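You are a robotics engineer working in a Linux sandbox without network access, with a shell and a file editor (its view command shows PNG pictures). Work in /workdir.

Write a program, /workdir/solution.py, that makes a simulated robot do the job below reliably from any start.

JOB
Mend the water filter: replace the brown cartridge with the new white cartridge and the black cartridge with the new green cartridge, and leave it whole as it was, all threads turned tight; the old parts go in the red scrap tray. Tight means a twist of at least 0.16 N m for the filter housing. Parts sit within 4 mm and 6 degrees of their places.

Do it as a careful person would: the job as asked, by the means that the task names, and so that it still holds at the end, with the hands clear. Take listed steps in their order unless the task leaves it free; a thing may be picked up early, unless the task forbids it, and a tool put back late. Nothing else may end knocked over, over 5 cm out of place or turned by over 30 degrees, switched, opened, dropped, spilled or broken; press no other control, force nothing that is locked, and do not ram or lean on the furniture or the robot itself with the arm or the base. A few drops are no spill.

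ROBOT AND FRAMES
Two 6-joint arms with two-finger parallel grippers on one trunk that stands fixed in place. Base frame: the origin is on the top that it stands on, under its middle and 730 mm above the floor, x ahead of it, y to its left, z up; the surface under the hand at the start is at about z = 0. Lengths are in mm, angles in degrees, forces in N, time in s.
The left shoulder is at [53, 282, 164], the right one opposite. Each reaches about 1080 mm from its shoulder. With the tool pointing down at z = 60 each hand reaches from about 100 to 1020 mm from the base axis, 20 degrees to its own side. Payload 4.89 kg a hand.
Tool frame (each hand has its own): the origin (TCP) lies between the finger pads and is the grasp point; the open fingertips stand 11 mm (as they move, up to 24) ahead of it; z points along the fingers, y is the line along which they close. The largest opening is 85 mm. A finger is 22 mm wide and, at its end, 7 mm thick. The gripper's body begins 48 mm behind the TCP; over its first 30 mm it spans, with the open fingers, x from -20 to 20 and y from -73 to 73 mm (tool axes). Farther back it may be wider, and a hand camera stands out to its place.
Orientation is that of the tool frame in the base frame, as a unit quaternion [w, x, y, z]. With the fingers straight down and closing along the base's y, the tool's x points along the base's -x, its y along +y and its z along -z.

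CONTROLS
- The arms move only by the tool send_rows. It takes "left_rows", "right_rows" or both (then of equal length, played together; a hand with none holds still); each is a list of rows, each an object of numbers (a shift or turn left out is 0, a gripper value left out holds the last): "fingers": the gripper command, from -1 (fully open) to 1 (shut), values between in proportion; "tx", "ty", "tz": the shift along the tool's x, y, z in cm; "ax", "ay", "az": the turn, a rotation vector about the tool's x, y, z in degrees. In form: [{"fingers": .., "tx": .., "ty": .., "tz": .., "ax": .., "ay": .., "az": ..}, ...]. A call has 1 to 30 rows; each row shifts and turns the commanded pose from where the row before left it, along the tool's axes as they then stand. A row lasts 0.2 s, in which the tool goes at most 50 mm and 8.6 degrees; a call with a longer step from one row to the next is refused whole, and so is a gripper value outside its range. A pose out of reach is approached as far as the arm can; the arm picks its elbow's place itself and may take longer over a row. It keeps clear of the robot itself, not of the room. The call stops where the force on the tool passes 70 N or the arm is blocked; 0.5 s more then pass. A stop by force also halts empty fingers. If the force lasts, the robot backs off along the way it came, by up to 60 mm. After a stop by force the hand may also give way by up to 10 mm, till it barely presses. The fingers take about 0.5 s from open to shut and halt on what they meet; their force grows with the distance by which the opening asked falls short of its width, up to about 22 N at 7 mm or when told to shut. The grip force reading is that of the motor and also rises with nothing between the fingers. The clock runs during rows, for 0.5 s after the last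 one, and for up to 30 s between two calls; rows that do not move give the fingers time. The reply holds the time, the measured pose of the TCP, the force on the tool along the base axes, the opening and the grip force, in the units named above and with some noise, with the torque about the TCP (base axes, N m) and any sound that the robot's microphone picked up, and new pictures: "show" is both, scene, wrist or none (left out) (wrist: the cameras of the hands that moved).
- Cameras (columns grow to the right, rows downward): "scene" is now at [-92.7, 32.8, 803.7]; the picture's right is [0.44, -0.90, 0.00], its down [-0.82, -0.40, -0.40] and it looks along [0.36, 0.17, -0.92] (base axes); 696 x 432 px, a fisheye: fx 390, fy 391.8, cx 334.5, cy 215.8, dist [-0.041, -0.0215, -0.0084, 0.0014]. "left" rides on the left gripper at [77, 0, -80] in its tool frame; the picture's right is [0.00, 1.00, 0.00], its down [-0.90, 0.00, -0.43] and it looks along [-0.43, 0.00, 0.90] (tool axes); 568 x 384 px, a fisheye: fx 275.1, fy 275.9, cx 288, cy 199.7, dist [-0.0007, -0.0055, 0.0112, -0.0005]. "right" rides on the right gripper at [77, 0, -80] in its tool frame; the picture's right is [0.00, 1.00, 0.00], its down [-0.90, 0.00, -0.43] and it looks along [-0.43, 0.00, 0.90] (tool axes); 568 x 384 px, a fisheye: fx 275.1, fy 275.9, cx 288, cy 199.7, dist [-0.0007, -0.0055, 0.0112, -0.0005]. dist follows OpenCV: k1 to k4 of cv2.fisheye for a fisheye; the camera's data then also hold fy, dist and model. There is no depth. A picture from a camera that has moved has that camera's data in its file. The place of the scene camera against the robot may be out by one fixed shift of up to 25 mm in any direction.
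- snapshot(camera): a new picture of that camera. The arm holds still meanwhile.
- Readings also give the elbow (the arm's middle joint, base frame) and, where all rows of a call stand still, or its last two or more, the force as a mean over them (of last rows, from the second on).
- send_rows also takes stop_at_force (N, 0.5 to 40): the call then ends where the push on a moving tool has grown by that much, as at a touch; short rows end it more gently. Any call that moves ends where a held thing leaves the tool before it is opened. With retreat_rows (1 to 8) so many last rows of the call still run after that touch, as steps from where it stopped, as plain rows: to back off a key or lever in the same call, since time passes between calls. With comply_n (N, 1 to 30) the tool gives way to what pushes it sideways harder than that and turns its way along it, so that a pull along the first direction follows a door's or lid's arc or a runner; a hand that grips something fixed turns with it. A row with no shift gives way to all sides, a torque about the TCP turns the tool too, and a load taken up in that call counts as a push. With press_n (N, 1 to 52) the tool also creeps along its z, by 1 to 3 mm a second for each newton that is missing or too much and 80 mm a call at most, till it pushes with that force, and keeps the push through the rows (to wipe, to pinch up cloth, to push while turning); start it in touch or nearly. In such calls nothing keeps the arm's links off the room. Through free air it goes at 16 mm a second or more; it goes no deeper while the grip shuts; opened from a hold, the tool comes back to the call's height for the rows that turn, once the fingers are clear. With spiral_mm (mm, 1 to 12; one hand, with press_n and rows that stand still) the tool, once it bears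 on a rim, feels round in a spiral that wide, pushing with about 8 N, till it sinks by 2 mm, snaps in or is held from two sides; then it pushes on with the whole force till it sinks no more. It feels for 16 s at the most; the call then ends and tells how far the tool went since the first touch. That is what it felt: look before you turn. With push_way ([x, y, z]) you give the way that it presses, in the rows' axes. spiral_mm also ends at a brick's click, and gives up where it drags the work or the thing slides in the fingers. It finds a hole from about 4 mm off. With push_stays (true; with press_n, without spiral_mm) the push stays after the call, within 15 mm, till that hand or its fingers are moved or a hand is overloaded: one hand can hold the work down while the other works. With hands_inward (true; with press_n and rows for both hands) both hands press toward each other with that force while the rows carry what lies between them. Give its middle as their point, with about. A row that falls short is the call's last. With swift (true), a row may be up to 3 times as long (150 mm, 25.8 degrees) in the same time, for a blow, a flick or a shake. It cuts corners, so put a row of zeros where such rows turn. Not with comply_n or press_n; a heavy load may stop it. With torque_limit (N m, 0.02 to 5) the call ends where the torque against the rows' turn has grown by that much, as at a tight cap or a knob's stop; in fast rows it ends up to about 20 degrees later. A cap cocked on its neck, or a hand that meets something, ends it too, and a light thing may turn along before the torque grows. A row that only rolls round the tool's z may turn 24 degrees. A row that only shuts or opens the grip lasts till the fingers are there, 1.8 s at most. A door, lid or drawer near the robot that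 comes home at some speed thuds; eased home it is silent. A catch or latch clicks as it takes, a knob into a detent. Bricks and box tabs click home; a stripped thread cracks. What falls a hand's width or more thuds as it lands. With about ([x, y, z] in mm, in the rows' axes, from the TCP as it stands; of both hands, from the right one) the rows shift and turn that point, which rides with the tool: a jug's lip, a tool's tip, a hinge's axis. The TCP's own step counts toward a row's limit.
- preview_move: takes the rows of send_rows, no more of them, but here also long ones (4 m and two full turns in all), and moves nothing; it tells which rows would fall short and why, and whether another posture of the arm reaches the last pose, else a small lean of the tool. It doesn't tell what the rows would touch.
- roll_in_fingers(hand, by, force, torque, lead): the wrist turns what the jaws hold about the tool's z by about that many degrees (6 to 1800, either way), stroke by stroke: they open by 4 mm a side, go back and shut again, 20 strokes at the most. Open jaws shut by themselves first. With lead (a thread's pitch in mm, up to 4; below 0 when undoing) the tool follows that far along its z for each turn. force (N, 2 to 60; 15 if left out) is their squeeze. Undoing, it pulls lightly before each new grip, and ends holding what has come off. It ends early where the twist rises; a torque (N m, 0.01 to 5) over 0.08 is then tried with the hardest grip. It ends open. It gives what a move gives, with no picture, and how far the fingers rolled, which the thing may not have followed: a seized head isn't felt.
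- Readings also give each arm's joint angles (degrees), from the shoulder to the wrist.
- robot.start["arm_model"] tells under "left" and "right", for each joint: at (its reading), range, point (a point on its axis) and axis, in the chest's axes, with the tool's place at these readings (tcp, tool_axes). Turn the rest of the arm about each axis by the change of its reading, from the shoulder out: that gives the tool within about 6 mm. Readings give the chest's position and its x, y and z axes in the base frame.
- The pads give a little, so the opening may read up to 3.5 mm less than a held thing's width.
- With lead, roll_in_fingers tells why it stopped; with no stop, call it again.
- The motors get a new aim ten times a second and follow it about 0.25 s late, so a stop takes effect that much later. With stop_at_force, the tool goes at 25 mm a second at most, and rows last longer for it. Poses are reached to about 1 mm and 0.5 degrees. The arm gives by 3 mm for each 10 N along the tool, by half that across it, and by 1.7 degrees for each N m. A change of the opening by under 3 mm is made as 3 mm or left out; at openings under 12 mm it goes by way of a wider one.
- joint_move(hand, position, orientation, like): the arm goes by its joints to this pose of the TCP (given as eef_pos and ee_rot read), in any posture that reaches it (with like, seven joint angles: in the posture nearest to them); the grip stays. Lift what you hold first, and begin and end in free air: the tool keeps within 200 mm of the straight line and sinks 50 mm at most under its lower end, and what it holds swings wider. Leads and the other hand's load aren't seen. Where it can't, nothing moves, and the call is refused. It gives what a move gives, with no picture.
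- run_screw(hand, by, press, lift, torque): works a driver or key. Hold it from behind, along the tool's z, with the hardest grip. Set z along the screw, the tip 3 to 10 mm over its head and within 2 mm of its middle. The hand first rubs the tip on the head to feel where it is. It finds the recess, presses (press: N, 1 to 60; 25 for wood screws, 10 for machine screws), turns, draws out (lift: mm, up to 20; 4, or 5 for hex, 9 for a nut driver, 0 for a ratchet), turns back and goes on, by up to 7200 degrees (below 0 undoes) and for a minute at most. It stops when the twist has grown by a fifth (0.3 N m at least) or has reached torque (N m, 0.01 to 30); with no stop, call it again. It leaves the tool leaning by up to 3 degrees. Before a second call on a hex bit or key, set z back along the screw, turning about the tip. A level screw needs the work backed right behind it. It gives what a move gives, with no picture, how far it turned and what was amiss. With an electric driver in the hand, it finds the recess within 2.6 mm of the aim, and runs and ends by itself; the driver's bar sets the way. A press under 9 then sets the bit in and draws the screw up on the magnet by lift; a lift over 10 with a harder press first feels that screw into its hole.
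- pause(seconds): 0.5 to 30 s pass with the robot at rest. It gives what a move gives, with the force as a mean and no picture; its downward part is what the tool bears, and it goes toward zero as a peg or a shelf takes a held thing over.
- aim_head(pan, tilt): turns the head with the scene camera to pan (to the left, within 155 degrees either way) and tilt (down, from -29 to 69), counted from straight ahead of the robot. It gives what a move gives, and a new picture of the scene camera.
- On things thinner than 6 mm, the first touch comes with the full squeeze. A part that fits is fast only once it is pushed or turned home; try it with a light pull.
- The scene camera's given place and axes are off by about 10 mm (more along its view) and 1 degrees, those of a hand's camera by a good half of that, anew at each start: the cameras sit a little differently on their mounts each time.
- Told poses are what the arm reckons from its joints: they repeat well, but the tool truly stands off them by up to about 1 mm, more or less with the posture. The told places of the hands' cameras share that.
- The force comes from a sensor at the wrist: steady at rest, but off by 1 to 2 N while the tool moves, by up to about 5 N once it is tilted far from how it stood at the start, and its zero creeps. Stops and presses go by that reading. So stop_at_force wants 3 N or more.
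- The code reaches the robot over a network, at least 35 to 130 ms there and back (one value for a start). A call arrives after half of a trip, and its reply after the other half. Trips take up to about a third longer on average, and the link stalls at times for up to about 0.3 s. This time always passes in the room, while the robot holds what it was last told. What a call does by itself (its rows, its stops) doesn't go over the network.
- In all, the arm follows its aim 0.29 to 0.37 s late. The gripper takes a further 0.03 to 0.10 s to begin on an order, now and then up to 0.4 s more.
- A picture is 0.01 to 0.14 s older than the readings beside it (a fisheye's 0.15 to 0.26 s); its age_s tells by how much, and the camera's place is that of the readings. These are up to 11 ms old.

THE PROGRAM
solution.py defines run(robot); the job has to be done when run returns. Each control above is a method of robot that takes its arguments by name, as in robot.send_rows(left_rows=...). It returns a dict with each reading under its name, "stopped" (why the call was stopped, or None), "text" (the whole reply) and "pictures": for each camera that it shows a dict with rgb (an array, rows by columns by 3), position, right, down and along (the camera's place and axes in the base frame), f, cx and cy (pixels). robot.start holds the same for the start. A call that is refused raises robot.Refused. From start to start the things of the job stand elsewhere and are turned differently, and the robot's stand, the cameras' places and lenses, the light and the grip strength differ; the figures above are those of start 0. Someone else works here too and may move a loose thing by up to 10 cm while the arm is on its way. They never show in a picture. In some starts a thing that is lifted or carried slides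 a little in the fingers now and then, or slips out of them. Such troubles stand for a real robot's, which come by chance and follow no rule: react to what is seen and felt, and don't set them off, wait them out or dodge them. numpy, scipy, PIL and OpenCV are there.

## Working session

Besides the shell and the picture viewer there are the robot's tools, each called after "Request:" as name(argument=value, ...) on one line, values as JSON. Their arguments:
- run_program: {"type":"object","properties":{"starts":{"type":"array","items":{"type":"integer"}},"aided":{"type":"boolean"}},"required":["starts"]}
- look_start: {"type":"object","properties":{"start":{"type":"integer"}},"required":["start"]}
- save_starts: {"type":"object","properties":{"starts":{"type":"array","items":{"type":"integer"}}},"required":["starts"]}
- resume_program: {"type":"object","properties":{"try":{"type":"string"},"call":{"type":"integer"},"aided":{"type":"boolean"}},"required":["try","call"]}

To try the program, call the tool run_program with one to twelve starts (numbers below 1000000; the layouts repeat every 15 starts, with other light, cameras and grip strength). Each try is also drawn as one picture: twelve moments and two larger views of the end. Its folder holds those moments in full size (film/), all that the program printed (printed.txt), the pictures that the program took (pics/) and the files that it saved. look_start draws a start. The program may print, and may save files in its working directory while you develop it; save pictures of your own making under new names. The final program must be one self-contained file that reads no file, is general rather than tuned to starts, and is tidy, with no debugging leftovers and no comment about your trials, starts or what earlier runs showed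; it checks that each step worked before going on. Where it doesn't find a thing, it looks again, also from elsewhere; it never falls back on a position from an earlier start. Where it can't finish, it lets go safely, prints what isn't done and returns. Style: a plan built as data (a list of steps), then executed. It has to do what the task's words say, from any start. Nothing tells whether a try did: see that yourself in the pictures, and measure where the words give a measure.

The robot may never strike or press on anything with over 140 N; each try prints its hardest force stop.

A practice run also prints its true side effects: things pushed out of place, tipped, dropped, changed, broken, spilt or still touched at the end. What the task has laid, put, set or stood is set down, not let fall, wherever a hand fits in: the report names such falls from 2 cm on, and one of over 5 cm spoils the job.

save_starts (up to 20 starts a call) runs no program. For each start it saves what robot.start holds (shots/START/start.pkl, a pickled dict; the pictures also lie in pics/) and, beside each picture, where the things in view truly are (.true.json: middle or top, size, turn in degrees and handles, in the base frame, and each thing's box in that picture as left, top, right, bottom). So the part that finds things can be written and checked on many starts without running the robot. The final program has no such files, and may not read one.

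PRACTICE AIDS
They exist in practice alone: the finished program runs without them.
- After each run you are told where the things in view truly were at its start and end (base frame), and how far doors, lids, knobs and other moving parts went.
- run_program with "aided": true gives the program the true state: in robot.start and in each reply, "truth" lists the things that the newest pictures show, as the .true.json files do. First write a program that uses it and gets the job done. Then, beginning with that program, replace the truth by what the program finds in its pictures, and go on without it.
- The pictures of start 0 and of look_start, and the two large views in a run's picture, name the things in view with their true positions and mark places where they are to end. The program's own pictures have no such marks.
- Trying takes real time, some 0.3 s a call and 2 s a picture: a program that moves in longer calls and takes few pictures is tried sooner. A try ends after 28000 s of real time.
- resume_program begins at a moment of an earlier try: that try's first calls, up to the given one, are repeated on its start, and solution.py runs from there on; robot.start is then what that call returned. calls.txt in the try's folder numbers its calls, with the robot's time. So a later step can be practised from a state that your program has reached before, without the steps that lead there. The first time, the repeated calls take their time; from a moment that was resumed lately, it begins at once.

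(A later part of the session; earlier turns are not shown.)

```bash
cd /workdir && cat src/c_scene.py
```

```text
# ---------------------------------------------------------------------------------------------
# What is known of the table
# ---------------------------------------------------------------------------------------------

RESTING = (12, 12, 0, 0, 0, 4)    # how a thing that rests may differ from where it is thought to be
ROUGHLY = (12, 12, 8, 1, 1, 4)    # and how it may seem to, before the camera is calibrated
SLIDING = (5, 1, 5, 0.5, 5, 0.5)  # and how a held thing may, along and about the tool's axes
BORNE_OUT = 0.5                   # the share of its silhouette that shows a thing to be there
ENOUGH = 25                       # points of a silhouette that must be in view to tell


# Where a piece may be stood: on what, at which spots of it and at what cost, and on which socket.
Goal = collections.namedtuple("Goal", "support spots costs socket")


def grid(xs, ys, step, turns):
    """Frames on a grid between these limits, with each of the turns (rotation matrices)."""
    places = np.stack(np.meshgrid(np.arange(*xs, step), np.arange(*ys, step)), -1).reshape(-1, 2)
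    frames = np.tile(np.eye(4), (len(turns), len(places), 1, 1))
    frames[:, :, :3, :3] = np.array(turns)[:, None]
    frames[:, :, :2, 3] = places
    return frames.reshape(-1, 4, 4)


def yaws(low, high, step):
    return [rigid(turn=(0, 0, yaw))[:3, :3] for yaw in np.arange(low, high + 1, step)]


class Scene:
    """The things and their places, kept up to date from the pictures."""

    def __init__(self):
        self.mount, self.spreads = np.zeros(7), ROUGHLY
        self.board, self.leaflet, self.tray, self.filter = board(), leaflet(), tray(), filter_base()
        self.housings = [housing(f"housing {k + 1}") for k in range(len(SOCKETS))]
        self.cartridges = {}
        for socket, piece in enumerate(self.housings):
            piece.socket = socket

    @property
    def pieces(self):
        return self.housings + list(self.cartridges.values())

    def known(self, without=()):
        things = [self.board, self.leaflet, self.tray, self.filter] + self.pieces
        return [thing for thing in things if thing.frame is not None and thing not in without]

    def seated(self):
        return [piece for piece in self.pieces if piece.socket is not None]

    def socket_frame(self, socket, rise=0.0):
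        return rigid((0, SOCKETS[socket], DECK + rise))

    def seat(self, piece, socket, rise=0.0):
        piece.socket, piece.rise = socket, rise
        piece.frame, piece.lost = self.filter.frame @ self.socket_frame(socket, rise), False

    def seat_rise(self, piece):
        """How far over the deck the piece's foot rests when it is put on a socket."""
        return THREAD if piece in self.housings else 0.0

    def notice_socket(self, piece):
        foot = carried(inv(self.filter.frame), piece.at(0, 0, 0))
        near = [k for k, y in enumerate(SOCKETS) if np.hypot(foot[0], foot[1] - y) < 6]
        piece.socket = near[0] if near and piece.lean < 6 else None
        piece.rise = foot[2] - DECK

    def move(self, thing, frame):
        thing.frame, thing.lost = frame, False
        for piece in self.seated() if thing is self.filter else ():
            self.seat(piece, piece.socket, piece.rise)

    def stand_in(self, thing):
        """A copy of the thing to try places with, the filter's with its housings; and all else."""
        body, members = copy.copy(thing), [thing]
        if thing is self.filter:
            for socket, piece in enumerate(self.housings):
                if piece.socket is None:
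                    body.parts = body.parts + [seal(socket)]
                else:
                    members.append(piece)
                    body.parts = body.parts + [part.moved(self.socket_frame(socket, piece.rise))
                                               for part in piece.parts]
        return body, self.known(members)

    def ground(self, places):
        """The height of what lies under each place."""
        heights = np.zeros(len(places))
        for thing, top in ((self.board, BOARD_TOP), (self.tray, BOARD_TOP + TRAY_FLOOR)):
            if thing.frame is not None:
                heights[thing.distance(np.c_[places[:, :2], np.full(len(places), top - 0.5)]) < 0] = top
        return heights

    def resting_frames(self, view, thing):
        """Sets of the frames that the thing may rest at, each with the grid's step."""
        if thing is self.board:
            yield grid((380, 580), (-200, 200), 12, yaws(-20, 20, 2)), 12
        elif thing is self.leaflet:
            yield grid((100, 300), (-320, 320), 12, yaws(-21, 21, 3)), 12
        elif isinstance(thing, Piece):
            rivals = self.housings if thing in self.housings else self.pieces
            for socket in set(range(len(SOCKETS))) - {rival.socket for rival in rivals if rival is not thing}:
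                yield (self.filter.frame @ self.socket_frame(socket, self.seat_rise(thing)))[None], 6
            lying = heading(np.radians(np.arange(0, 360 if thing in self.housings else 180, 15)))
            for axes, step in (([UP], 6), (lying, 10)):
                frames = grid((230, 760), (-650, 650), step, [along((0, 0, 0), axis)[:3, :3] for axis in axes])
                frames[:, 2, 3] = self.ground(frames[:, :3, 3]) + thing.depth(frames[:, :3, 2])
                middles, others = frames[:, :3, 3], self.known([thing])
                free = [other.distance(middles) > thing.radius - 4 for other in others]
                frames = frames[np.all(free + [~view.hidden(middles, [view.hand] + others)], 0)]
                yield frames @ rigid((0, 0, -thing.length / 2)), 6
        else:
            turns = yaws(-40, 40, 5) if thing is self.filter else yaws(-90, 90, 10)
            yield rigid((0, 0, BOARD_TOP)) @ grid((330, 630), (-500, 520), 10, turns), 8

    def search(self, view, thing):
        """Look for the thing all over the view; tells whether it was found."""
        body, others = self.stand_in(thing)
        for frames, margin in self.resting_frames(view, thing):
            found = []
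            for body.frame in likely_frames(view, body, frames, others, margin):
                outline = fit(view, body, others, self.spreads, (10, 6, 4, 2.5))
                support = outline.support(body.frame)
                whole = support * outline.share_in_view if isinstance(thing, Piece) else support
                if outline.expected >= ENOUGH and whole > BORNE_OUT:
                    found.append((support * outline.expected, body.frame))
            if found:
                self.move(thing, max(found, key=lambda pair: pair[0])[1])
                if isinstance(thing, Piece):
                    self.notice_socket(thing)
                return True
        return False

    def track(self, view, thing, dead_band=0.0):
        """Refine the thing's place. Tells whether it is there, or None if the view can't tell."""
        body, others = self.stand_in(thing)
        if Outline(view, body, others, 1).expected < ENOUGH:
            return None
        if fit(view, body, others, self.spreads).support(body.frame) < BORNE_OUT:
            return False
        if norm(body.middle - thing.middle) >= dead_band:
            self.move(thing, body.frame)
        return True

    def calibrate(self, views):
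        """Find the camera's true place on the hand from views of the filter from several sides."""
        body, others = self.stand_in(self.filter)
        outlines = []
        for view in views:
            near = self.filter.frame @ grid((-36, 37), (-36, 37), 4, yaws(0, 0, 1))
            for body.frame in likely_frames(view, body, near, others, 5, count=1):
                outlines.append(fit(view, body, others, ROUGHLY, (10, 6, 3)))
        x, y, _ = self.filter.middle
        body.frame = rigid((x, y, BOARD_TOP), UP * bearing(self.filter.frame[:3, 0]))
        for tolerance in (8, 2, 1, 0.6):
            adjust(body, outlines, RESTING, tolerance, MOUNT_SPREAD)
            outlines = [Outline(view, body, others, 3) for view in views] if tolerance < 8 else outlines
        self.move(self.filter, body.frame)
        self.spreads = RESTING
        return min(outline.support(body.frame) for outline in outlines) > BORNE_OUT

    def colours_inside(self, views):
        """For each housing, the colour of its cartridge where the glass reflects little."""
        colours = []
        for piece in self.housings:
            core = carried(piece.frame, list(itertools.product((-7, 0, 7), (-7, 0, 7), range(30, 91, 6))))
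            screens = self.known([piece]) + [Body("cap", piece.tinted(), piece.frame)]
            samples = []
            for view in views:
                rgb, inside = view.read(view.rgb, core)
                slanted = unit(view.eye - core)[:, 2] < np.cos(np.radians(28))
                samples.append(rgb.T[inside & slanted & ~view.hidden(core, [view.hand] + screens)])
            colours.append(np.median(np.vstack(samples), 0))
        return np.array(colours)

    def missing(self):
        return [thing for thing in [self.filter, self.leaflet, self.tray, self.board] + self.pieces
                if thing.lost]

    def review(self, view, held):
        """Follow up whatever the view shows to have been moved."""
        loose = [piece for piece in self.pieces if piece.socket is None and piece is not held]
        for thing in [self.filter, self.tray, self.leaflet] + loose:
            if thing.frame is not None and self.track(view, thing, dead_band=8) is False:
                self.search(view, thing)

    def confirm(self, view, piece):
        """Measure the piece by itself; tells whether it is there."""
        if piece.socket is not None:
            self.track(view, self.filter)
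        body, others = self.stand_in(piece)
        spreads = self.spreads if piece.socket is None else (3, 3, 4, 0, 0, 0)
        if fit(view, body, others, spreads).support(body.frame) < BORNE_OUT:
            piece.lost, piece.socket = True, None
            return False
        self.move(piece, body.frame)
        self.notice_socket(piece)
        return True

    def track_held(self, view, piece, tool):
        """Follow the piece if it has plainly slid in the fingers; tells whether it shows there."""
        body, others = self.stand_in(piece)
        still = Outline(view, body, others, 2.5)
        slid = fit(view, body, others, SLIDING, (16, 8, 4, 2.5), tool[:3, :3])
        if slid.support(body.frame) > max(still.support(piece.frame) + 0.2, BORNE_OUT):
            self.move(piece, body.frame)
            return True
        return still.expected < ENOUGH or still.support(piece.frame) > BORNE_OUT - 0.1

    def is_scrapped(self, piece):
        x, y, z = carried(inv(self.tray.frame), piece.middle)
        return abs(x) < TRAY_HALF[0] - 15 and abs(y) < TRAY_HALF[1] - 15

    def sheathed(self, piece, socket):
        """How far the piece must rise from the socket to come clear of what is inside it."""
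        if socket is None:
            return 0
        return CARTRIDGE_LENGTH - THREAD if piece in self.housings else SPIGOT

    def free_spots(self, piece, support, half, height, step, near):
        """A goal made of the spots on the support that leave the piece the most room."""
        reach = np.array(half) - piece.radius - 14
        spots = np.array([(x, y, height) for x in reach[0] * np.linspace(-1, 1, 1 + int(2 * reach[0] / step))
                          for y in reach[1] * np.linspace(-1, 1, 1 + int(2 * reach[1] / step))])
        places = carried(support.frame, spots)
        gaps = np.min([thing.distance(places + UP * z) for z in (20, 60, 110)
                       for thing in self.known([piece, support, self.board])], 0) - piece.radius
        edge = (reach - abs(spots[:, :2])).min(1)
        costs = (np.maximum(70 - gaps, 0) ** 2 / 60 + np.maximum(25 - edge, 0) / 5
                 + norm(places[:, :2] - near[:2], axis=1) / 25)
        best = [k for k in np.argsort(costs)[:24] if gaps[k] > 10]
        if not best:
            raise Unfinished(f"there is no free spot for the {piece.name}")
        return Goal(support, spots[best], costs[best], None)

    def on_board(self, piece):
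        return self.free_spots(piece, self.board, np.array(BOARD_HALF) - 20, BOARD_TOP, 25, piece.middle)

    def in_tray(self, piece):
        return self.free_spots(piece, self.tray, TRAY_HALF, TRAY_FLOOR, 25, piece.middle)

    def on_socket(self, piece, socket):
        spot = (0, SOCKETS[socket], DECK + self.seat_rise(piece))
        return Goal(self.filter, np.array([spot]), np.zeros(1), socket)
```

```bash
cd /workdir && cat src/d_arm.py
```

```text
# ---------------------------------------------------------------------------------------------
# Moving
# ---------------------------------------------------------------------------------------------

WIDEST = 85.0
ROWS_PER_CALL = 30


class Unfinished(Exception):
    """The job cannot go on."""


class Setback(Exception):
    """A move went wrong, but the step can be tried anew."""


def told_frame(reply, side):
    w, x, y, z = reply[side + "_ee_rot"]
    frame = rigid(reply[side + "_eef_pos"])
    frame[:3, :3] = Rotation.from_quat([x, y, z, w]).as_matrix()
    return frame


def pose_of(frame):
    pitch = np.degrees(np.arctan2(frame[2, 0], -frame[2, 2]))
    return np.r_[frame[:3, 3], bearing(frame[:3, 1]) - 90, pitch]


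def steps(start, frames):
    """The shift and the turn, in the tool's axes, from each frame to the next."""
    changes = inv([start, *frames[:-1]]) @ frames
    return changes[:, :3, 3], Rotation.from_matrix(changes[:, :3, :3]).as_rotvec(degrees=True)


def rows_through(start, frames):
    shifts, turns = steps(start, frames)
    return [dict(zip(("tx", "ty", "tz", "ax", "ay", "az"), row))
            for row in np.c_[shifts / 10, turns].round(5).tolist()]


class Arm:
    """The right arm. Pose is where it is meant to be; aim is the frame that its rows start from."""

    def __init__(self, robot):
        self.robot, self.reply = robot, robot.start
        self.aim = self.frame
        self.pose = pose_of(self.aim)

    @property
    def frame(self):
        return told_frame(self.reply, "right")

    @property
    def opening(self):
        return self.reply["right_gripper_width"]

    @property
    def force(self):
        return np.array(self.reply["right_force"])

    @property
    def twist(self):
        """The torque against a clockwise turn of the hand."""
        return self.reply["right_wrist_torque"][2]

    def send(self, rows, **options):
        self.reply = self.robot.send_rows(right_rows=rows, **options)

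    def rest(self, **options):
        self.send([{}] * 2, **options)

    def steady_twist(self):
        readings = []
        for _ in range(2):
            self.rest()
            readings.append(self.twist)
        return np.mean(readings)

    def picture(self):
        self.rest(show="wrist")
        return self.reply["pictures"]["right"]

    def open(self, width):
        self.send([{"fingers": 1 - 2 * min(width, WIDEST) / WIDEST}])

    def shut(self):
        self.send([{"fingers": 1}])

    def follow(self, poses, **options):
        """Go through the poses, one to a row; tells whether the hand got to the last."""
        for first in range(0, len(poses), ROWS_PER_CALL):
            part = poses[first:first + ROWS_PER_CALL]
            frames = tool_frame(part)
            self.send(rows_through(self.aim, frames), **options)
            if self.reply["stopped"] or norm(self.frame[:3, 3] - part[-1, :3]) > 15:
                self.locate(np.vstack([self.pose, part]))
                return False
            self.pose, self.aim = part[-1], frames[-1]
        return True

    def locate(self, path):
        """Find where on the path the hand has stopped."""
        poses = np.vstack([path[:1]] + [between(a, b, 0.25, 0.25) for a, b in zip(path, path[1:])])
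        offsets = inv(self.frame) @ tool_frame(poses)
        errors = norm(offsets[:, :3, 3], axis=1) + 40 * norm(offsets[:, :3, :3] - np.eye(3), axis=(1, 2))
        self.pose = poses[errors.argmin()].copy()
        self.aim = tool_frame(self.pose)
        if errors.min() > 4:
            self.rebase()

    def rebase(self):
        """Where the hand has drifted off its aim, count the next rows from where it stands."""
        (shift,), (turn,) = steps(self.aim, [self.frame])
        if norm(shift) > 2 or norm(turn) > 0.5:
            self.aim, pose = self.frame, pose_of(self.frame)
            pose[3] += 360 * round((self.pose[3] - pose[3]) / 360)
            self.pose = pose

    def move(self, pose, step=30, turn=7.5, **options):
        return self.follow(between(self.pose, pose, step, turn), **options)

    def settle(self, pose, point=(0, 0, 0)):
        """Go to a pose close by, and work off most of what a point of the tool stands beside it."""
        self.move(pose, step=10)
        for _ in range(3):
            error = carried(self.frame, point) - carried(tool_frame(pose), point)
            if norm(error[:2]) < 0.6 and abs(error[2]) < 0.9:
                return
            self.aim = rigid(error / 2) @ self.aim
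            self.move(pose)

    def turn(self, by, step, lead=0.0, **options):
        """Turn the upright hand anticlockwise, rising by the lead for each full turn."""
        return self.move(self.pose + [0, 0, lead * by / 360, by, 0], turn=step, **options)

    def raise_left(self):
        """Lift the left hand high over its side of the table; returns the room that it takes."""
        start = told_frame(self.reply, "left")
        swing = min(3.0, self.reply["left_joint angles"][0])
        goal = carried(rigid(SHOULDER * [1, -1, 0], -swing * UP), (377, -WRIST_SIDE, 630))
        rows = rows_through(start, tool_frame(between(pose_of(start), np.r_[goal, 0, 0], 35, 7.5)))
        for first in range(0, len(rows), ROWS_PER_CALL):
            self.reply = self.robot.send_rows(left_rows=rows[first:first + ROWS_PER_CALL])
        place = self.reply["left_eef_pos"]
        if place[2] < 550:
            raise Unfinished("the left hand is in the way")
        return Body("left hand", [Slab((-110, -80, -20), (60, 160, 400))], rigid(place))
```

```bash
cd /workdir && cat src/e_job.py
```

```text
# ---------------------------------------------------------------------------------------------
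# The work
# ---------------------------------------------------------------------------------------------

# Poses that overlook the table and keep the upper arm upright, away from whatever stands near it.
LOOKOUTS = np.array([(430, -60, 430, 0, 5), (410, -280, 400, 0, 5), (400, 60, 380, 0, 0),
                     (370, -100, 400, 0, 20), (420, -150, 380, 90, 0), (400, 0, 380, -80, 0)], float)
YAWS = np.arange(-135, 181, 15.0)
PITCHES = (0, 15, -15, 30, -30, 45, -45)
STROKE = (-110.0, 170.0)          # the yaws between which the hand turns a housing
HOVER = 55.0                      # height over a grasp from which the hand looks at it
CRUISE = 180.0                    # least height at which the empty hand crosses the table
SLACK = 20.0                      # how much wider than a thing the fingers open
TOUCH = 4.0                       # force at which a lowering hand stops
TIGHT = 0.22                      # N m to which a housing is tightened
TRIES = 4


class Worker:
    """Looks, picks up and sets down, with an eye on everything that stands around."""

    def __init__(self, robot):
        self.arm, self.scene = Arm(robot), Scene()
        self.fixtures = []
        self.held, self.in_hand, self.width = None, None, None

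    # -- room

    def obstacles(self, *without):
        return self.scene.known((self.held, *without)) + self.fixtures

    def balls(self):
        """Balls in the tool's frame that cover the hand and what it holds."""
        balls = hand_balls(self.arm.opening)
        if self.held is None:
            return balls
        load = self.held.balls()
        return np.vstack([balls, np.c_[carried(self.in_hand, load[:, :3]), load[:, 3]]])

    def cramping(self, poses, opening, *without):
        """The cost of coming down to each of the poses with the fingers this far open."""
        gaps = [clearances(raised(poses, rise), hand_balls(opening), self.obstacles(*without))
                for rise in (0, 40, 110)]
        return crowding(np.min(gaps, 0)) + abs(poses[:, 3] - self.arm.pose[3]) / 100

    def check(self, arrived=True):
        """After a move: the hand still holds its load and was not stopped."""
        if self.held is not None and not arrived:
            self.arm.rest()
        if self.held is not None and abs(self.arm.opening - self.width) > 6:
            self.held.lost, piece, self.held = True, self.held, None
            raise Setback(f"the {piece.name} slipped out of the fingers")
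        if not arrived:
            raise Setback("the hand was stopped on its way")

    def travel(self, pose):
        """Go to the pose: a load as low as there is room, an empty hand over all that is loose."""
        step, lowest = (35, CRUISE) if self.held is None else (20, 0)
        corners = route(self.arm.pose, pose, self.balls(), self.obstacles(), lowest)
        if corners is None:
            raise Setback("there is no clear way for the hand")
        for corner in corners:
            if norm(corner - self.arm.pose) > 3 or corner is pose:
                self.arm.rebase()
                self.check(self.arm.move(corner, step))
        self.arm.rebase()

    # -- looking

    def view(self):
        """A picture; from it, how the hand's load sits in the fingers."""
        picture = self.arm.picture()
        tool = self.arm.frame
        view = View(picture, gripper(self.arm.opening, tool), self.scene.mount)
        self.check()
        if self.held is not None:
            self.held.frame = tool @ self.in_hand
            if not self.scene.track_held(view, self.held, tool):
                raise Setback(f"the {self.held.name} does not show in the fingers")
            self.in_hand = inv(tool) @ self.held.frame
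        return view

    def look(self):
        view = self.view()
        self.scene.review(view, self.held)
        return view

    def search(self, views, things):
        for view, thing in itertools.product(views, things):
            if thing.lost:
                self.scene.search(view, thing)

    def find(self, *things):
        """Look from one place after another till none of the things is lost; returns the views."""
        views = []
        for pose in [None, *LOOKOUTS, *raised(LOOKOUTS, -90)]:
            if not any(thing.lost for thing in things):
                break
            if pose is not None:
                if clearances(pose, self.balls(), self.obstacles()).min() < 10:
                    continue
                self.travel(pose)
            views.append(self.view())
            self.search(views[-1:], things)
        missing = [thing.name for thing in things if thing.lost]
        if missing:
            raise Unfinished("not to be seen: " + ", ".join(missing))
        return views

    # -- choosing poses

    def grasps(self, piece):
        """The poses at which the fingers could close on the piece, and how wide it is there."""
        is_housing = piece in self.scene.housings
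        if piece.lean < 20:
            point = piece.at(0, 0, KNOB_GRIP if is_housing else piece.length - 16)
            turns = itertools.product(YAWS, (0,) if is_housing else PITCHES)
            return np.array([(*point, *turn) for turn in turns]), KNOB_WIDTH if is_housing else 2 * piece.radius
        point = piece.middle + UP * max(28 - piece.radius, 0)
        turns = itertools.product(bearing(piece.axis) + 180 * np.arange(-1, 3), PITCHES)
        return np.array([(*point, *turn) for turn in turns]), 2 * piece.radius

    @staticmethod
    def placements(in_hand, feet, yaws):
        """The poses that stand a load upright with its foot at each of the places, at each yaw."""
        axis = in_hand[:3, 2]
        poses = np.array([(*foot, yaw, np.degrees(np.arctan2(axis[0], -axis[2])))
                          for foot in feet for yaw in yaws])
        poses[:, :3] -= tool_frame(poses)[:, :3, :3] @ in_hand[:3, 3]
        return poses

    def best_placement(self, piece, in_hand, width, goal):
        """The least cost of setting the piece down at the goal, and the spot and yaw for it."""
        poses = self.placements(in_hand, carried(goal.support.frame, goal.spots), YAWS)
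        costs = self.cramping(poses, width + SLACK, piece) + np.repeat(goal.costs, len(YAWS))
        best = costs.argmin()
        return costs[best], goal.spots[best // len(YAWS)], poses[best, 3]

    def best_grasp(self, piece, goal):
        """The grasp that leaves the most room, both for taking the piece and for setting it down."""
        poses, width = self.grasps(piece)
        costs = self.cramping(poses, width + SLACK, piece) + (poses[:, 4] / 15) ** 2
        best, least, placing = None, np.inf, {}
        for k in np.argsort(costs):
            if costs[k] >= least:
                break
            in_hand = inv(tool_frame(poses[k])) @ piece.frame
            slant = round(np.degrees(np.arctan2(in_hand[0, 2], -in_hand[2, 2])))
            if slant not in placing:
                placing[slant] = self.best_placement(piece, in_hand, width, goal)[0]
            if costs[k] + placing[slant] < least:
                best, least = poses[k], costs[k] + placing[slant]
        if best is None:
            raise Unfinished(f"there is no room to take the {piece.name} and set it down")
        return best, width

    # -- picking up and setting down

    def approach(self, piece, pose, width):
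        """Bring the open fingers round the piece, following it as the pictures show it."""
        offset = pose - np.r_[piece.middle, 0, 0]
        planned = piece.middle
        self.arm.open(width + SLACK)
        self.travel(raised(pose, HOVER))
        for rise in (HOVER, 0):
            if not self.scene.confirm(self.look(), piece) or norm(piece.middle - planned) > 10:
                raise Setback(f"the {piece.name} is not where it was")
            pose = offset + np.r_[piece.middle, 0, 0]
            self.arm.settle(raised(pose, rise))
            if rise:
                self.check(self.arm.move(pose, step=6, stop_at_force=TOUCH))

    def grip(self, piece, width):
        self.arm.shut()
        if abs(self.arm.opening - width) > 5:
            raise Setback(f"the fingers did not close on the {piece.name}")
        self.held, self.width = piece, self.arm.opening
        self.in_hand = inv(self.arm.frame) @ piece.frame

    def release(self):
        if self.held is not None:
            self.held.frame, self.held = self.arm.frame @ self.in_hand, None
        self.arm.open(max(self.width or 0, self.arm.opening) + SLACK)

    def lift(self, piece):
        """Raise the piece clear of what it stands on, and see that it came along."""
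        rise = 25 + self.scene.sheathed(piece, piece.socket)
        piece.socket = None
        self.check(self.arm.move(raised(self.arm.pose, rise), step=8))
        self.look()

    def set_down(self, piece, goal):
        """Lower the piece at the goal till it bears, and let go only if it is right down."""
        cost, spot, yaw = self.best_placement(piece, self.in_hand, self.width, goal)
        if not np.isfinite(cost):
            raise Unfinished(f"there is no room to set the {piece.name} down")

        def pose(rise):
            return raised(self.placements(self.in_hand, [goal.support.at(*spot)], [yaw])[0], rise)

        hover = 20 + self.scene.sheathed(piece, goal.socket)
        self.travel(pose(hover))
        for rise in (hover, 18) if hover > 60 else (hover,):
            if rise < hover:
                self.check(self.arm.move(pose(rise), step=6, stop_at_force=TOUCH))
            self.scene.track(self.look(), goal.support)
            if norm((pose(rise) - self.arm.pose)[:2]) > 12:
                raise Setback(f"the {piece.name} is not over its place")
            self.arm.settle(pose(rise), self.in_hand[:3, 3])
        if self.arm.move(pose(5), step=3, stop_at_force=TOUCH):
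            self.arm.move(pose(-7), step=1, stop_at_force=TOUCH)
        self.check()
        if abs(self.arm.frame[2, 3] - pose(0)[2]) > (3 if piece in self.scene.housings else 6):
            self.check(self.arm.move(pose(hover), step=8))
            raise Setback(f"the {piece.name} did not go right down")
        self.release()
        piece.frame = rigid(goal.support.at(*spot))
        if goal.socket is not None:
            self.scene.seat(piece, goal.socket, spot[2] - DECK)
        self.check(self.arm.move(raised(self.arm.pose, HOVER), step=12))

    def back_off(self):
        """With an empty hand, open the fingers and rise clear of what is near them."""
        if self.held is None:
            self.release()
            self.arm.move(raised(self.arm.pose, np.clip(230 - self.arm.pose[2], 0, HOVER)), step=12)

    def persist(self, action):
        """Do the action, and after a setback do it anew."""
        for _ in range(TRIES):
            try:
                return action()
            except Setback as setback:
                reason = str(setback)
                print("Trying again:", reason)
                self.back_off()
        raise Unfinished(reason)

    def take(self, piece, goal):
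        pose, width = self.best_grasp(piece, goal)
        self.approach(piece, pose, width)
        self.grip(piece, width)

    def bring(self, piece, make_goal):
        """Take the piece from wherever it is and stand it at the goal."""
        def action():
            self.find(*self.scene.missing())
            goal = make_goal(piece)
            if self.held is None and goal.socket is not None and piece.lean > 20:
                self.bring(piece, self.scene.on_board)
            if self.held is None:
                self.take(piece, goal)
                self.lift(piece)
            elif piece.socket is not None:
                self.lift(piece)
            self.set_down(piece, goal)
            if not self.scene.confirm(self.look(), piece):
                raise Setback(f"the {piece.name} does not stand where it was put")

        self.persist(action)


class Job(Worker):
    """The steps of the plan."""

    def __init__(self, robot):
        super().__init__(robot)
        self.sockets = {}

    def housing_of(self, colour):
        return self.scene.housings[self.sockets[colour]]

    def clear_left_arm(self):
        self.fixtures.append(self.arm.raise_left())
        self.arm.move(LOOKOUTS[0])

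    def views_around_filter(self):
        views = []
        for yaw in (-90, 0, 90, 175):
            poses = np.array([(*(self.scene.filter.middle[:2] - back * heading(np.radians(yaw))[:2]), 240, yaw, 0)
                              for back in (70, 35, 0)])
            costs = self.cramping(poses, self.arm.opening) + [0, 5, 10]
            if np.isfinite(costs.min()):
                self.travel(poses[costs.argmin()])
                views.append(self.view())
        return views

    def survey(self):
        """Find everything, calibrate the camera, and see which cartridge sits in which socket."""
        scene = self.scene

        def calibrate():
            scene.filter.lost = True
            views = self.find(scene.filter, scene.leaflet)[-1:] + self.views_around_filter()
            if not scene.calibrate(views):
                raise Setback("the views of the filter do not agree")
            return views

        views = self.persist(calibrate)
        red, green, blue = scene.colours_inside(views).T
        self.sockets = {"brown": int(np.argmax(green - blue)), "black": int(np.argmin(red))}
        if self.sockets["brown"] == self.sockets["black"] or max(green - blue) < 6:
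            raise Unfinished("the old cartridges cannot be told apart")
        for old, new in SWAPS:
            scene.cartridges[old], scene.cartridges[new] = cartridge(old), cartridge(new)
            scene.seat(scene.cartridges[old], self.sockets[old])
        scene.leaflet.lost = True
        self.search(views[:1], scene.missing())
        self.persist(lambda: self.find(*scene.missing()))

    def reach_knob(self, piece, yaw):
        """Bring the open fingers round a housing's knob, from above or from the last stroke."""
        if norm(self.arm.pose[:3] - piece.at(0, 0, KNOB_GRIP)) > 8:
            self.approach(piece, np.r_[piece.at(0, 0, KNOB_GRIP), yaw, 0], KNOB_WIDTH)
        else:
            self.check(self.arm.turn(yaw - self.arm.pose[3], 20))
            if not self.scene.confirm(self.look(), piece):
                raise Setback(f"the {piece.name} is not where it was")
            self.arm.settle(np.r_[piece.at(0, 0, KNOB_GRIP), yaw, 0])

    def stroke(self, piece, by, step, **options):
        """Turn the housing along its thread; tells whether it went all the way."""
        start = self.arm.pose[3]
        arrived = self.arm.turn(by, step, LEAD, **options)
        piece.rise += LEAD * (self.arm.pose[3] - start) / 360
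        return arrived

    def take(self, piece, goal):
        """A housing on a socket is undone stroke by stroke till a light pull lifts it."""
        if piece.socket is None or piece not in self.scene.housings:
            return super().take(piece, goal)
        for _ in range(8):
            self.reach_knob(piece, STROKE[0])
            self.grip(piece, KNOB_WIDTH)
            if piece.rise > THREAD - 1 and self.pulls_free():
                return
            self.check(self.stroke(piece, STROKE[1] - STROKE[0], 15))
            if piece.rise > THREAD + 0.5 and self.pulls_free():
                return
            self.release()
        raise Unfinished(f"the {piece.name} does not come off")

    def pulls_free(self):
        start = self.arm.pose
        self.arm.rest()
        load = self.arm.force[2]
        if self.arm.move(raised(start, 8), step=1, stop_at_force=3):
            self.arm.rest()
            if load - self.arm.force[2] < 2.5:
                return True
        self.check()
        self.arm.move(start, step=1)
        return False

    def park(self, colour):
        self.bring(self.housing_of(colour), self.scene.on_board)

    def scrap(self, colour):
        self.bring(self.scene.cartridges[colour], self.scene.in_tray)

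    def fit_new(self, new, old):
        self.bring(self.scene.cartridges[new], lambda piece: self.scene.on_socket(piece, self.sockets[old]))

    def cover(self, colour):
        self.bring(self.housing_of(colour), lambda piece: self.scene.on_socket(piece, self.sockets[colour]))

    def run_down(self, piece):
        """One stroke, slow over the thread's last part; tells whether the twist began to grow."""
        whole = STROKE[1] - STROKE[0]
        quick = np.clip((piece.rise - 1) / LEAD * 360, 0, whole)
        stopped = any(not self.stroke(piece, -by, step, torque_limit=0.1)
                      for by, step in ((quick, 12), (whole - quick, 3)) if by)
        self.check()
        return stopped

    def pull_up(self, piece, idle):
        """Turn on in small steps; tells whether the twist, over its idle reading, got to tight."""
        while self.arm.pose[3] > STROKE[0] - 10:
            self.check(self.stroke(piece, -2, 2))
            twist = self.arm.steady_twist() - idle
            if not 0.07 < twist < TIGHT:
                return twist >= TIGHT
        return False

    def tighten(self, colour):
        """Screw the housing down till it is tight; put it on anew where it binds too early."""
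        piece = self.housing_of(colour)

        def action():
            self.find(*self.scene.missing())
            if piece.socket != self.sockets[colour] or piece.rise > THREAD + 2:
                self.cover(colour)
            for _ in range(8):
                self.reach_knob(piece, STROKE[1])
                idle = self.arm.steady_twist()
                self.grip(piece, KNOB_WIDTH)
                tight = self.run_down(piece) and self.pull_up(piece, idle)
                self.release()
                if tight and self.scene.confirm(self.look(), piece) and piece.rise < 2:
                    return self.back_off()
                if tight:
                    self.cover(colour)
            raise Unfinished(f"the {piece.name} does not become tight")

        self.persist(action)

    def inspect(self):
        """From clear of the work, see that the old cartridges are still in the tray."""
        def action():
            self.travel(LOOKOUTS[2])
            self.look()
            strays = [old for old, _ in SWAPS if not self.scene.is_scrapped(self.scene.cartridges[old])]
            for old in strays:
                self.scrap(old)
            if strays:
                raise Setback("an old cartridge was not in the tray")

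        self.persist(action)

    def let_go_safely(self):
        """Stand a load on the board, or else lower it till it bears; then open and rise."""
        with contextlib.suppress(Setback, Unfinished):
            if self.held is not None:
                self.set_down(self.held, self.scene.on_board(self.held))
        if self.held is not None:
            self.arm.move(raised(self.arm.pose, 30 - self.arm.pose[2]), step=4, stop_at_force=TOUCH)
        self.release()
        self.back_off()
        with contextlib.suppress(Setback):
            self.travel(LOOKOUTS[0])


SWAPS = [("brown", "white"), ("black", "green")]

PLAN = [("move the left arm out of the way", Job.clear_left_arm),
        ("survey the table", Job.survey)]
for _old, _new in SWAPS:
    PLAN += [(f"unscrew the housing of the {_old} cartridge and stand it by", Job.park, _old),
             (f"put the {_old} cartridge in the scrap tray", Job.scrap, _old),
             (f"fit the {_new} cartridge", Job.fit_new, _new, _old),
             (f"put the housing over the {_new} cartridge", Job.cover, _old),
             (f"tighten the housing of the {_new} cartridge", Job.tighten, _old)]
PLAN += [("take the hand clear and look the work over", Job.inspect)]


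def run(robot):
    job = Job(robot)
    for done, (title, step, *arguments) in enumerate(PLAN):
        try:
            step(job, *arguments)
        except (Unfinished, Setback, robot.Refused) as trouble:
            print(f"Could not {title}: {trouble}.")
            print("Not done: " + "; ".join(entry[0] for entry in PLAN[done:]) + ".")
            job.let_go_safely()
            return
    print("The filter is mended.")
```

```bash
cd /workdir && cat src/a_model.py
```

```text
"""Replace two cartridges of a three-stage water filter.

The right hand does the work and finds everything with its own camera, which it first
calibrates on the filter. Lengths are in mm, angles in degrees, forces in N.
A pose of the hand is (x, y, z, yaw, pitch); at yaw = pitch = 0 the fingers point down and
close along y, and a positive pitch brings the camera above the fingers.
"""
import collections
import contextlib
import copy
import itertools

import cv2
import numpy as np
from numpy.linalg import inv, norm
from scipy.ndimage import map_coordinates
from scipy.spatial.transform import Rotation

# ---------------------------------------------------------------------------------------------
# Geometry
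# ---------------------------------------------------------------------------------------------

UP = np.array([0.0, 0.0, 1.0])


def unit(vectors):
    return vectors / (norm(vectors, axis=-1, keepdims=True) + 1e-9)


def heading(radians):
    return np.stack([np.cos(radians), np.sin(radians), 0 * radians], -1)


def bearing(vector):
    return np.degrees(np.arctan2(vector[1], vector[0]))


def spread(half, spacing):
    """Middles, from -1 to 1, of the stretches about this long that make up twice the half."""
    count = int(round(2 * half / spacing))
    return (np.arange(count) + 0.5) * 2 / max(count, 1) - 1


def rigid(shift=(0, 0, 0), turn=(0, 0, 0)):
    """The frame with this origin and this rotation vector."""
    frame = np.eye(4)
    frame[:3, :3] = cv2.Rodrigues(np.radians(np.array(turn, float)))[0]
    frame[:3, 3] = shift
    return frame


def carried(frame, points):
    """Points of a frame, given in its parent's axes."""
    return np.asarray(points, float) @ frame[:3, :3].T + frame[:3, 3]


def along(foot, axis):
    """A frame at the foot whose z is the axis."""
    swing = np.cross(UP, axis)
    return rigid(foot, unit(swing) * np.degrees(np.arctan2(norm(swing), axis[2])))


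def tool_frame(poses):
    """The tool's frame at one pose or at each of an array of poses."""
    poses = np.asarray(poses, float)
    yaw, pitch = np.radians(poses[..., 3]), np.radians(poses[..., 4])
    cy, sy, cp, sp = np.cos(yaw), np.sin(yaw), np.cos(pitch), np.sin(pitch)
    frame = np.zeros(poses.shape[:-1] + (4, 4))
    frame[..., :3, 0] = np.stack([-cy * cp, -sy * cp, sp], -1)
    frame[..., :3, 1] = np.stack([-sy, cy, 0 * cy], -1)
    frame[..., :3, 2] = np.stack([-cy * sp, -sy * sp, -cp], -1)
    frame[..., :3, 3] = poses[..., :3]
    frame[..., 3, 3] = 1
    return frame


def raised(pose, by):
    return np.asarray(pose, float) + [0, 0, by, 0, 0]


class Shape:
    """A convex part of a body. Its methods work in its own frame, at its middle.

    The outline of a part with a tint is looked for in pictures. A part that is not solid is
    only a mark: it neither hides anything nor stands in the way.
    """

    def __init__(self, low, high, tint=None, solid=True, frame=np.eye(4), rounding=0):
        low, high = np.array(low, float), np.array(high, float)
        self.half = (high - low) / 2
        self.frame = frame @ rigid((low + high) / 2)
        self.tint, self.solid, self.rounding = tint, solid, rounding

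    def distance(self, points):
        excess = self.excess(points)
        return norm(np.maximum(excess, 0), axis=-1) + np.minimum(excess.max(-1), 0)

    def hit(self, eye, rays):
        """How far each ray runs from the eye before it meets the part."""
        rays = np.where(abs(rays) < 1e-9, 1e-9, rays)
        ends = np.stack([(-self.half - eye) / rays, (self.half - eye) / rays])
        enter, leave = self.narrow(eye, rays, ends.min(0).max(-1), ends.max(0).min(-1))
        return np.where((enter < leave) & (leave > 0), enter, np.inf)

    def moved(self, frame):
        twin = copy.copy(self)
        twin.frame = frame @ self.frame
        return twin

    def probes(self):
        """A few points inside the part, in its body's frame."""
        return carried(self.frame, 0.6 * self.half * np.vstack([np.eye(3), -np.eye(3)]))

    def outline(self, eyes, spacing):
        """For each eye: points on the edges, their outward side, and which lie on the silhouette."""
        rim, normals = (np.tile(array, (2, 1)) for array in self.rim(spacing))
        ends = np.repeat([1, -1], len(rim) // 2)
        points = rim + np.outer(ends, UP) * self.half
        sights = eyes[:, None] - points
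        to_side, to_end = np.sum(sights * normals, -1), sights[..., 2] * ends
        outwards = unit(abs(to_end)[..., None] * normals + (abs(to_side) * ends)[..., None] * UP)
        inset = self.rounding * (normals + np.outer(ends, UP) - outwards)
        return points - inset, outwards, to_side * to_end < 0


class Slab(Shape):
    """A box between two corners."""

    def excess(self, points):
        return abs(points) - self.half

    def narrow(self, eye, rays, enter, leave):
        return enter, leave

    def rim(self, spacing):
        found = []
        for normal in np.array([[1, 0, 0], [0, 1, 0], [-1, 0, 0], [0, -1, 0]]):
            run = np.cross(UP, normal) * self.half
            found += [(normal * self.half + k * run, normal) for k in spread(norm(run), spacing)]
        return np.array(found).transpose(1, 0, 2)


class Drum(Shape):
    """A cylinder along z."""

    def __init__(self, radius, low, high, tint=None, solid=True, y=0):
        super().__init__((-radius, y - radius, low), (radius, y + radius, high), tint, solid)

    def excess(self, points):
        across = np.hypot(points[..., 0], points[..., 1])
        return np.stack([across - self.half[0], abs(points[..., 2]) - self.half[2]], -1)

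    def narrow(self, eye, rays, enter, leave):
        slope = np.sum(rays[:, :2] ** 2, 1)
        middle = -(rays[:, :2] @ eye[:2]) / slope
        chord = np.sqrt(np.maximum(middle ** 2 - (eye[:2] @ eye[:2] - self.half[0] ** 2) / slope, 0))
        return np.maximum(enter, middle - chord), np.minimum(leave, middle + chord)

    def rim(self, spacing):
        normals = heading(np.pi * spread(np.pi * self.half[0], spacing))
        return self.half[0] * normals, normals

    def outline(self, eyes, spacing):
        radius, offset = self.half[0], norm(eyes[:, :2], axis=1, keepdims=True)
        levels = np.repeat(spread(self.half[2], spacing), 2)
        sides = np.resize([1, -1], len(levels))
        normals = heading(np.arctan2(eyes[:, 1:2], eyes[:, :1])
                          + sides * np.arccos(radius / np.maximum(offset, radius)))
        flanks = (radius * normals + np.outer(levels, UP) * self.half, normals,
                  np.broadcast_to(offset > 1.5 * radius, normals.shape[:2]))
        return [np.concatenate(pair, 1) for pair in zip(super().outline(eyes, spacing), flanks)]


class Body:
    """A thing made of parts. Its frame lies at its foot and is None until it is found."""

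    centre = (0, 0, 0)

    def __init__(self, name, parts, frame=None):
        self.name, self.parts, self.frame = name, parts, frame
        self.lost = frame is None

    def at(self, *point):
        return carried(self.frame, point)

    @property
    def middle(self):
        return self.at(*self.centre)

    def tinted(self):
        return [part for part in self.parts if part.tint]

    def solids(self):
        return [(part, inv(self.frame @ part.frame)) for part in self.parts if part.solid]

    def distance(self, points):
        return np.min([part.distance(carried(back, points)) for part, back in self.solids()], 0)


class Piece(Body):
    """A round thing that the hand carries. Socket is the one that it sits on, if any."""

    def __init__(self, name, parts, radius, length):
        super().__init__(name, parts)
        self.radius, self.length = radius, length
        self.centre = (0, 0, length / 2)
        self.socket, self.rise = None, 0.0

    @property
    def axis(self):
        return self.frame[:3, 2]

    @property
    def lean(self):
        return np.degrees(np.arccos(min(self.axis[2], 1)))

    def depth(self, axis):
        """How far the lowest point lies under the middle when the axis points this way."""
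        rise = np.minimum(abs(axis[..., 2]), 1)
        return self.length / 2 * rise + self.radius * np.sqrt(1 - rise ** 2)

    def balls(self):
        """Middles and radii of balls that stand for the piece in tests for clearance."""
        radius, length = self.radius, self.length
        core = [(0, 0, z, radius) for z in np.linspace(radius, length - radius, 4)]
        rims = [(r * np.cos(a), r * np.sin(a), z, 4) for z in (4, length - 4)
                for r, count in ((radius - 3, 10), (radius / 2, 4))
                for a in np.linspace(0, 2 * np.pi, count, endpoint=False)]
        return np.array(core + rims)


# ---------------------------------------------------------------------------------------------
# The shapes of the things
# ---------------------------------------------------------------------------------------------

BOARD_TOP = 12.0                  # thickness of the board that everything stands on
BOARD_HALF = (160, 430)
TRAY_HALF = (100, 75)
TRAY_FLOOR = 4.0
SOCKETS = (-90.0, 0.0, 90.0)      # along the filter's y
DECK = 36.0                       # top of the filter's base, over the board
SPIGOT = 21.0                     # height of a socket's spigot over the deck
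THREAD = 8.0                      # how far a housing rises till it is free
LEAD = 4.0                        # and how far in one turn
KNOB_GRIP = 132.5                 # the TCP's height over a housing's foot when it holds the knob
KNOB_WIDTH = 43.0
CARTRIDGE_LENGTH = 95.0


def board():
    x, y = BOARD_HALF
    return Body("board", [Slab((-x, -y, BOARD_TOP - 1), (x, y, BOARD_TOP), "grey"),
                          Slab((-x - 6, -y, 0), (-x + 8, y, 20))])


def tray():
    x, y = TRAY_HALF
    walls = [Slab((s * (x - 2) - 2, -y, 0), (s * (x - 2) + 2, y, 35)) for s in (-1, 1)]
    walls += [Slab((-x, s * (y - 2) - 2, 0), (x, s * (y - 2) + 2, 35)) for s in (-1, 1)]
    return Body("scrap tray", [Slab((-x - 0.5, -y - 0.5, 8), (x + 0.5, y + 0.5, 35.5), "red", solid=False),
                               Slab((-x, -y, 0), (x, y, TRAY_FLOOR))] + walls)


def leaflet():
    panel = Slab((-306, -210, -3), (0, 210, 0), "white", frame=rigid((96, 0, 0), (0, 60, 0)))
    props = [Slab((0, y - 2, 0), (40, y + 2, 215), frame=rigid((-82, 0, 0), (0, 11, 0)))
             for y in (-126, 126)]
    return Body("leaflet", [panel] + props)


def filter_base():
    parts = [Slab((-48.4, -145.4, 0), (48.4, 185.4, DECK + 0.4), "white", rounding=4),
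             Slab((-30, 138, DECK), (6, 206, 128)),
             Slab((-22, -163, 10), (-8, -145, 26))]
    for y in SOCKETS:
        parts += [Drum(24.5, DECK, DECK + 13, y=y), Drum(5.5, DECK, DECK + SPIGOT, y=y)]
    return Body("filter", parts)


def seal(socket):
    """The rubber ring that shows at a socket without a housing."""
    return Drum(28.5, DECK, DECK + 1, "dark", solid=False, y=SOCKETS[socket])


def housing(name):
    parts = [Drum(29.4, 1.3, 16, "blue"), Drum(28, 16, 103), Drum(28.6, 103, 107.4, "blue"),
             Drum(20.8, 107.4, 126, "blue")]
    return Piece(name, parts, 29, 126)


def cartridge(colour):
    parts = [Drum(19, 0, 11, colour), Drum(18.25, 11, 84, colour), Drum(19, 84, 95, colour)]
    parts += [Drum(8.9, z, z + 0.2, "dark", solid=False) for z in (-0.3, 95.1)]
    return Piece(colour + " cartridge", parts, 19, CARTRIDGE_LENGTH)


def fingertip(opening):
    """How far the fingertips stand ahead of the TCP."""
    return np.sqrt(57 ** 2 - (opening / 2 - 5) ** 2) - 32


def gripper(opening, frame):
    """The gripper as its own camera sees it."""
    gap, tip = opening / 2, fingertip(opening)
    parts = [Slab((-22, -45, -80), (22, 45, -46))]
    for side in (rigid(), rigid(turn=(0, 0, 180))):
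        parts += [Slab((-12, gap - 0.5, tip - 40), (12, gap + 9, tip + 1), frame=side),
                  Slab((-11, gap + 5, tip - 55), (11, gap + 17, tip - 14), frame=side),
                  Slab((-21, gap - 4, -80), (21, gap + 36, tip - 40), frame=side)]
    return Body("gripper", parts, frame)


# ---------------------------------------------------------------------------------------------
# The arm's reach and room
# ---------------------------------------------------------------------------------------------

SHOULDER = np.array([60.0, -420.0, 164.0])    # of the right arm, on its first axis
UPPER_ARM, FOREARM = 425.0, 392.0
WRIST_SIDE, WRIST_LINK, WRIST_TO_TCP = 134.0, 100.0, 242.0
ROLL_RANGE = 165.0


def swing_for(wrist):
    """The right arm's first joint angle, in radians, that brings the wrist here."""
    offset = wrist[..., :2] - SHOULDER[:2]
    side = np.arcsin(WRIST_SIDE / np.maximum(norm(offset, axis=-1), WRIST_SIDE))
    return np.arctan2(offset[..., 1], offset[..., 0]) - side


def arm_balls(poses):
    """For each pose: whether the arm reaches it, and balls (x, y, z, radius) that cover its links."""
    frames = tool_frame(poses)
    pointing = frames[:, :3, 2]
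    wrist = frames[:, :3, 3] - WRIST_TO_TCP * pointing
    swing = swing_for(wrist)
    ahead = np.stack([np.cos(swing), np.sin(swing), 0 * swing], 1)
    inward = np.cross(UP, ahead)
    link = np.cross(pointing, inward)
    knee = wrist - WRIST_LINK * unit(link)
    forward, rise = np.sum((knee - SHOULDER) * ahead, 1), knee[:, 2] - SHOULDER[2]
    span = np.hypot(forward, rise)
    bend = (UPPER_ARM ** 2 + span ** 2 - FOREARM ** 2) / (2 * UPPER_ARM * span)
    slope = np.arctan2(rise, forward) + np.arccos(np.clip(bend, -1, 1))
    upper = np.cos(slope)[:, None] * ahead + np.sin(slope)[:, None] * UP
    roll = np.degrees(np.arctan2(np.sum(link * frames[:, :3, 1], 1), -np.sum(link * frames[:, :3, 0], 1)))
    roll += 360 * np.round((np.degrees(swing) - poses[:, 3] - roll) / 360)
    reached = (span > 230) & (span < 795) & (norm(link, axis=1) > 0.5) & (abs(roll) < ROLL_RANGE)
    shoulder, elbow = SHOULDER + 138 * inward, SHOULDER + UPPER_ARM * upper
    chain = [(shoulder + k * inward, 61) for k in (-60, -20, 20)]
    chain += [(shoulder + k * upper, 52) for k in range(50, 400, 25)]
    chain += [(elbow + k * inward, 58) for k in (10, 80, 150)]
    chain += [(elbow + k * (knee - WRIST_SIDE * inward - elbow), 45) for k in np.linspace(0.15, 1, 7)]
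    chain += [(knee - k * inward, 45) for k in (0, 50, 100)]
    chain += [(knee + k * unit(link), 45) for k in (-25, 50, 125)]
    chain += [(wrist + k * pointing, 45) for k in (-20, 40, 75)]
    return reached, np.stack([np.c_[place, np.full(len(poses), size)] for place, size in chain], 1)


def hand_balls(opening):
    """Balls (x, y, z, radius) in the tool's frame that cover the gripper and its camera."""
    gap, tip = opening / 2, fingertip(opening)
    balls = [(0, 0, -70, 24), (0, 0, -105, 42), (0, 0, -135, 44), (77, 0, -88, 24), (48, 0, -100, 22)]
    for side in (-1, 1):
        balls += [(x, side * (gap + 3.5), tip - z, 4.5) for x in (-7.5, 0, 7.5) for z in (3.5, 13)]
        balls += [(0, side * (gap + 6), tip - 27, 12), (0, side * (gap + 16), tip - 47, 17),
                  (0, side * (gap / 2 + 30), -52, 22), (0, side * 48, -74, 23), (0, side * 24, -70, 23)]
    return np.array(balls, float)


def clearances(poses, hand, bodies):
    """The gap between the robot and each body (rows) at each pose; negative where out of reach."""
    poses = np.atleast_2d(poses)
    reached, arm = arm_balls(poses)
    frames = tool_frame(poses)
    places = np.einsum("nij,kj->nki", frames[:, :3, :3], hand[:, :3]) + frames[:, None, :3, 3]
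    places = np.concatenate([places, arm[..., :3]], 1)
    radii = np.r_[hand[:, 3], arm[0, :, 3]]
    gaps = [(body.distance(places) - radii).min(1) for body in bodies]
    gaps.append((places[..., 2] - radii).min(1))
    return np.where(reached, gaps, -100.0)


def crowding(gaps, least=2.0):
    """A cost for poses that leave little room, infinite where they leave less than the least."""
    cost = np.sum(np.maximum(25 - gaps, 0) ** 2, 0) / 10
    return np.where(gaps.min(0) < least, np.inf, cost)


def between(start, end, step, turn):
    """Poses from start to end, the start left out, at most step mm and turn degrees apart."""
    change = np.asarray(end, float) - start
    count = int(np.ceil(max(norm(change[:3]) / step, norm(change[3:]) / turn, 1)))
    return start + change * np.arange(1, count + 1)[:, None] / count


def route(start, end, hand, bodies, lowest):
    """The corners of the lowest clear way up, across and down; None if there is none."""
    at_ends = clearances([start, end], hand, bodies).min(1)
    wanted = np.where(at_ends < 1, 8, np.clip(at_ends - 1, 1, 14))
    best, best_gap = None, 2.0
    for height in max(min(start[2], end[2]), lowest) + np.arange(0, 300, 15):
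        first, last = raised(start, max(height - start[2], 0)), raised(end, max(height - end[2], 0))
        for bow in (0, -70, -140):
            middle = (first + last) / 2 + [bow, 0, 0, 0, 0]
            poses = np.vstack([first, between(first, middle, 10, 8), between(middle, last, 10, 8)])
            gaps = clearances(poses, hand, bodies).min(1)
            corners = [first, middle, last, end] if bow else [first, last, end]
            if np.all(gaps >= wanted):
                return corners
            if gaps.min() > best_gap:
                best, best_gap = corners, gaps.min()
    return best
```

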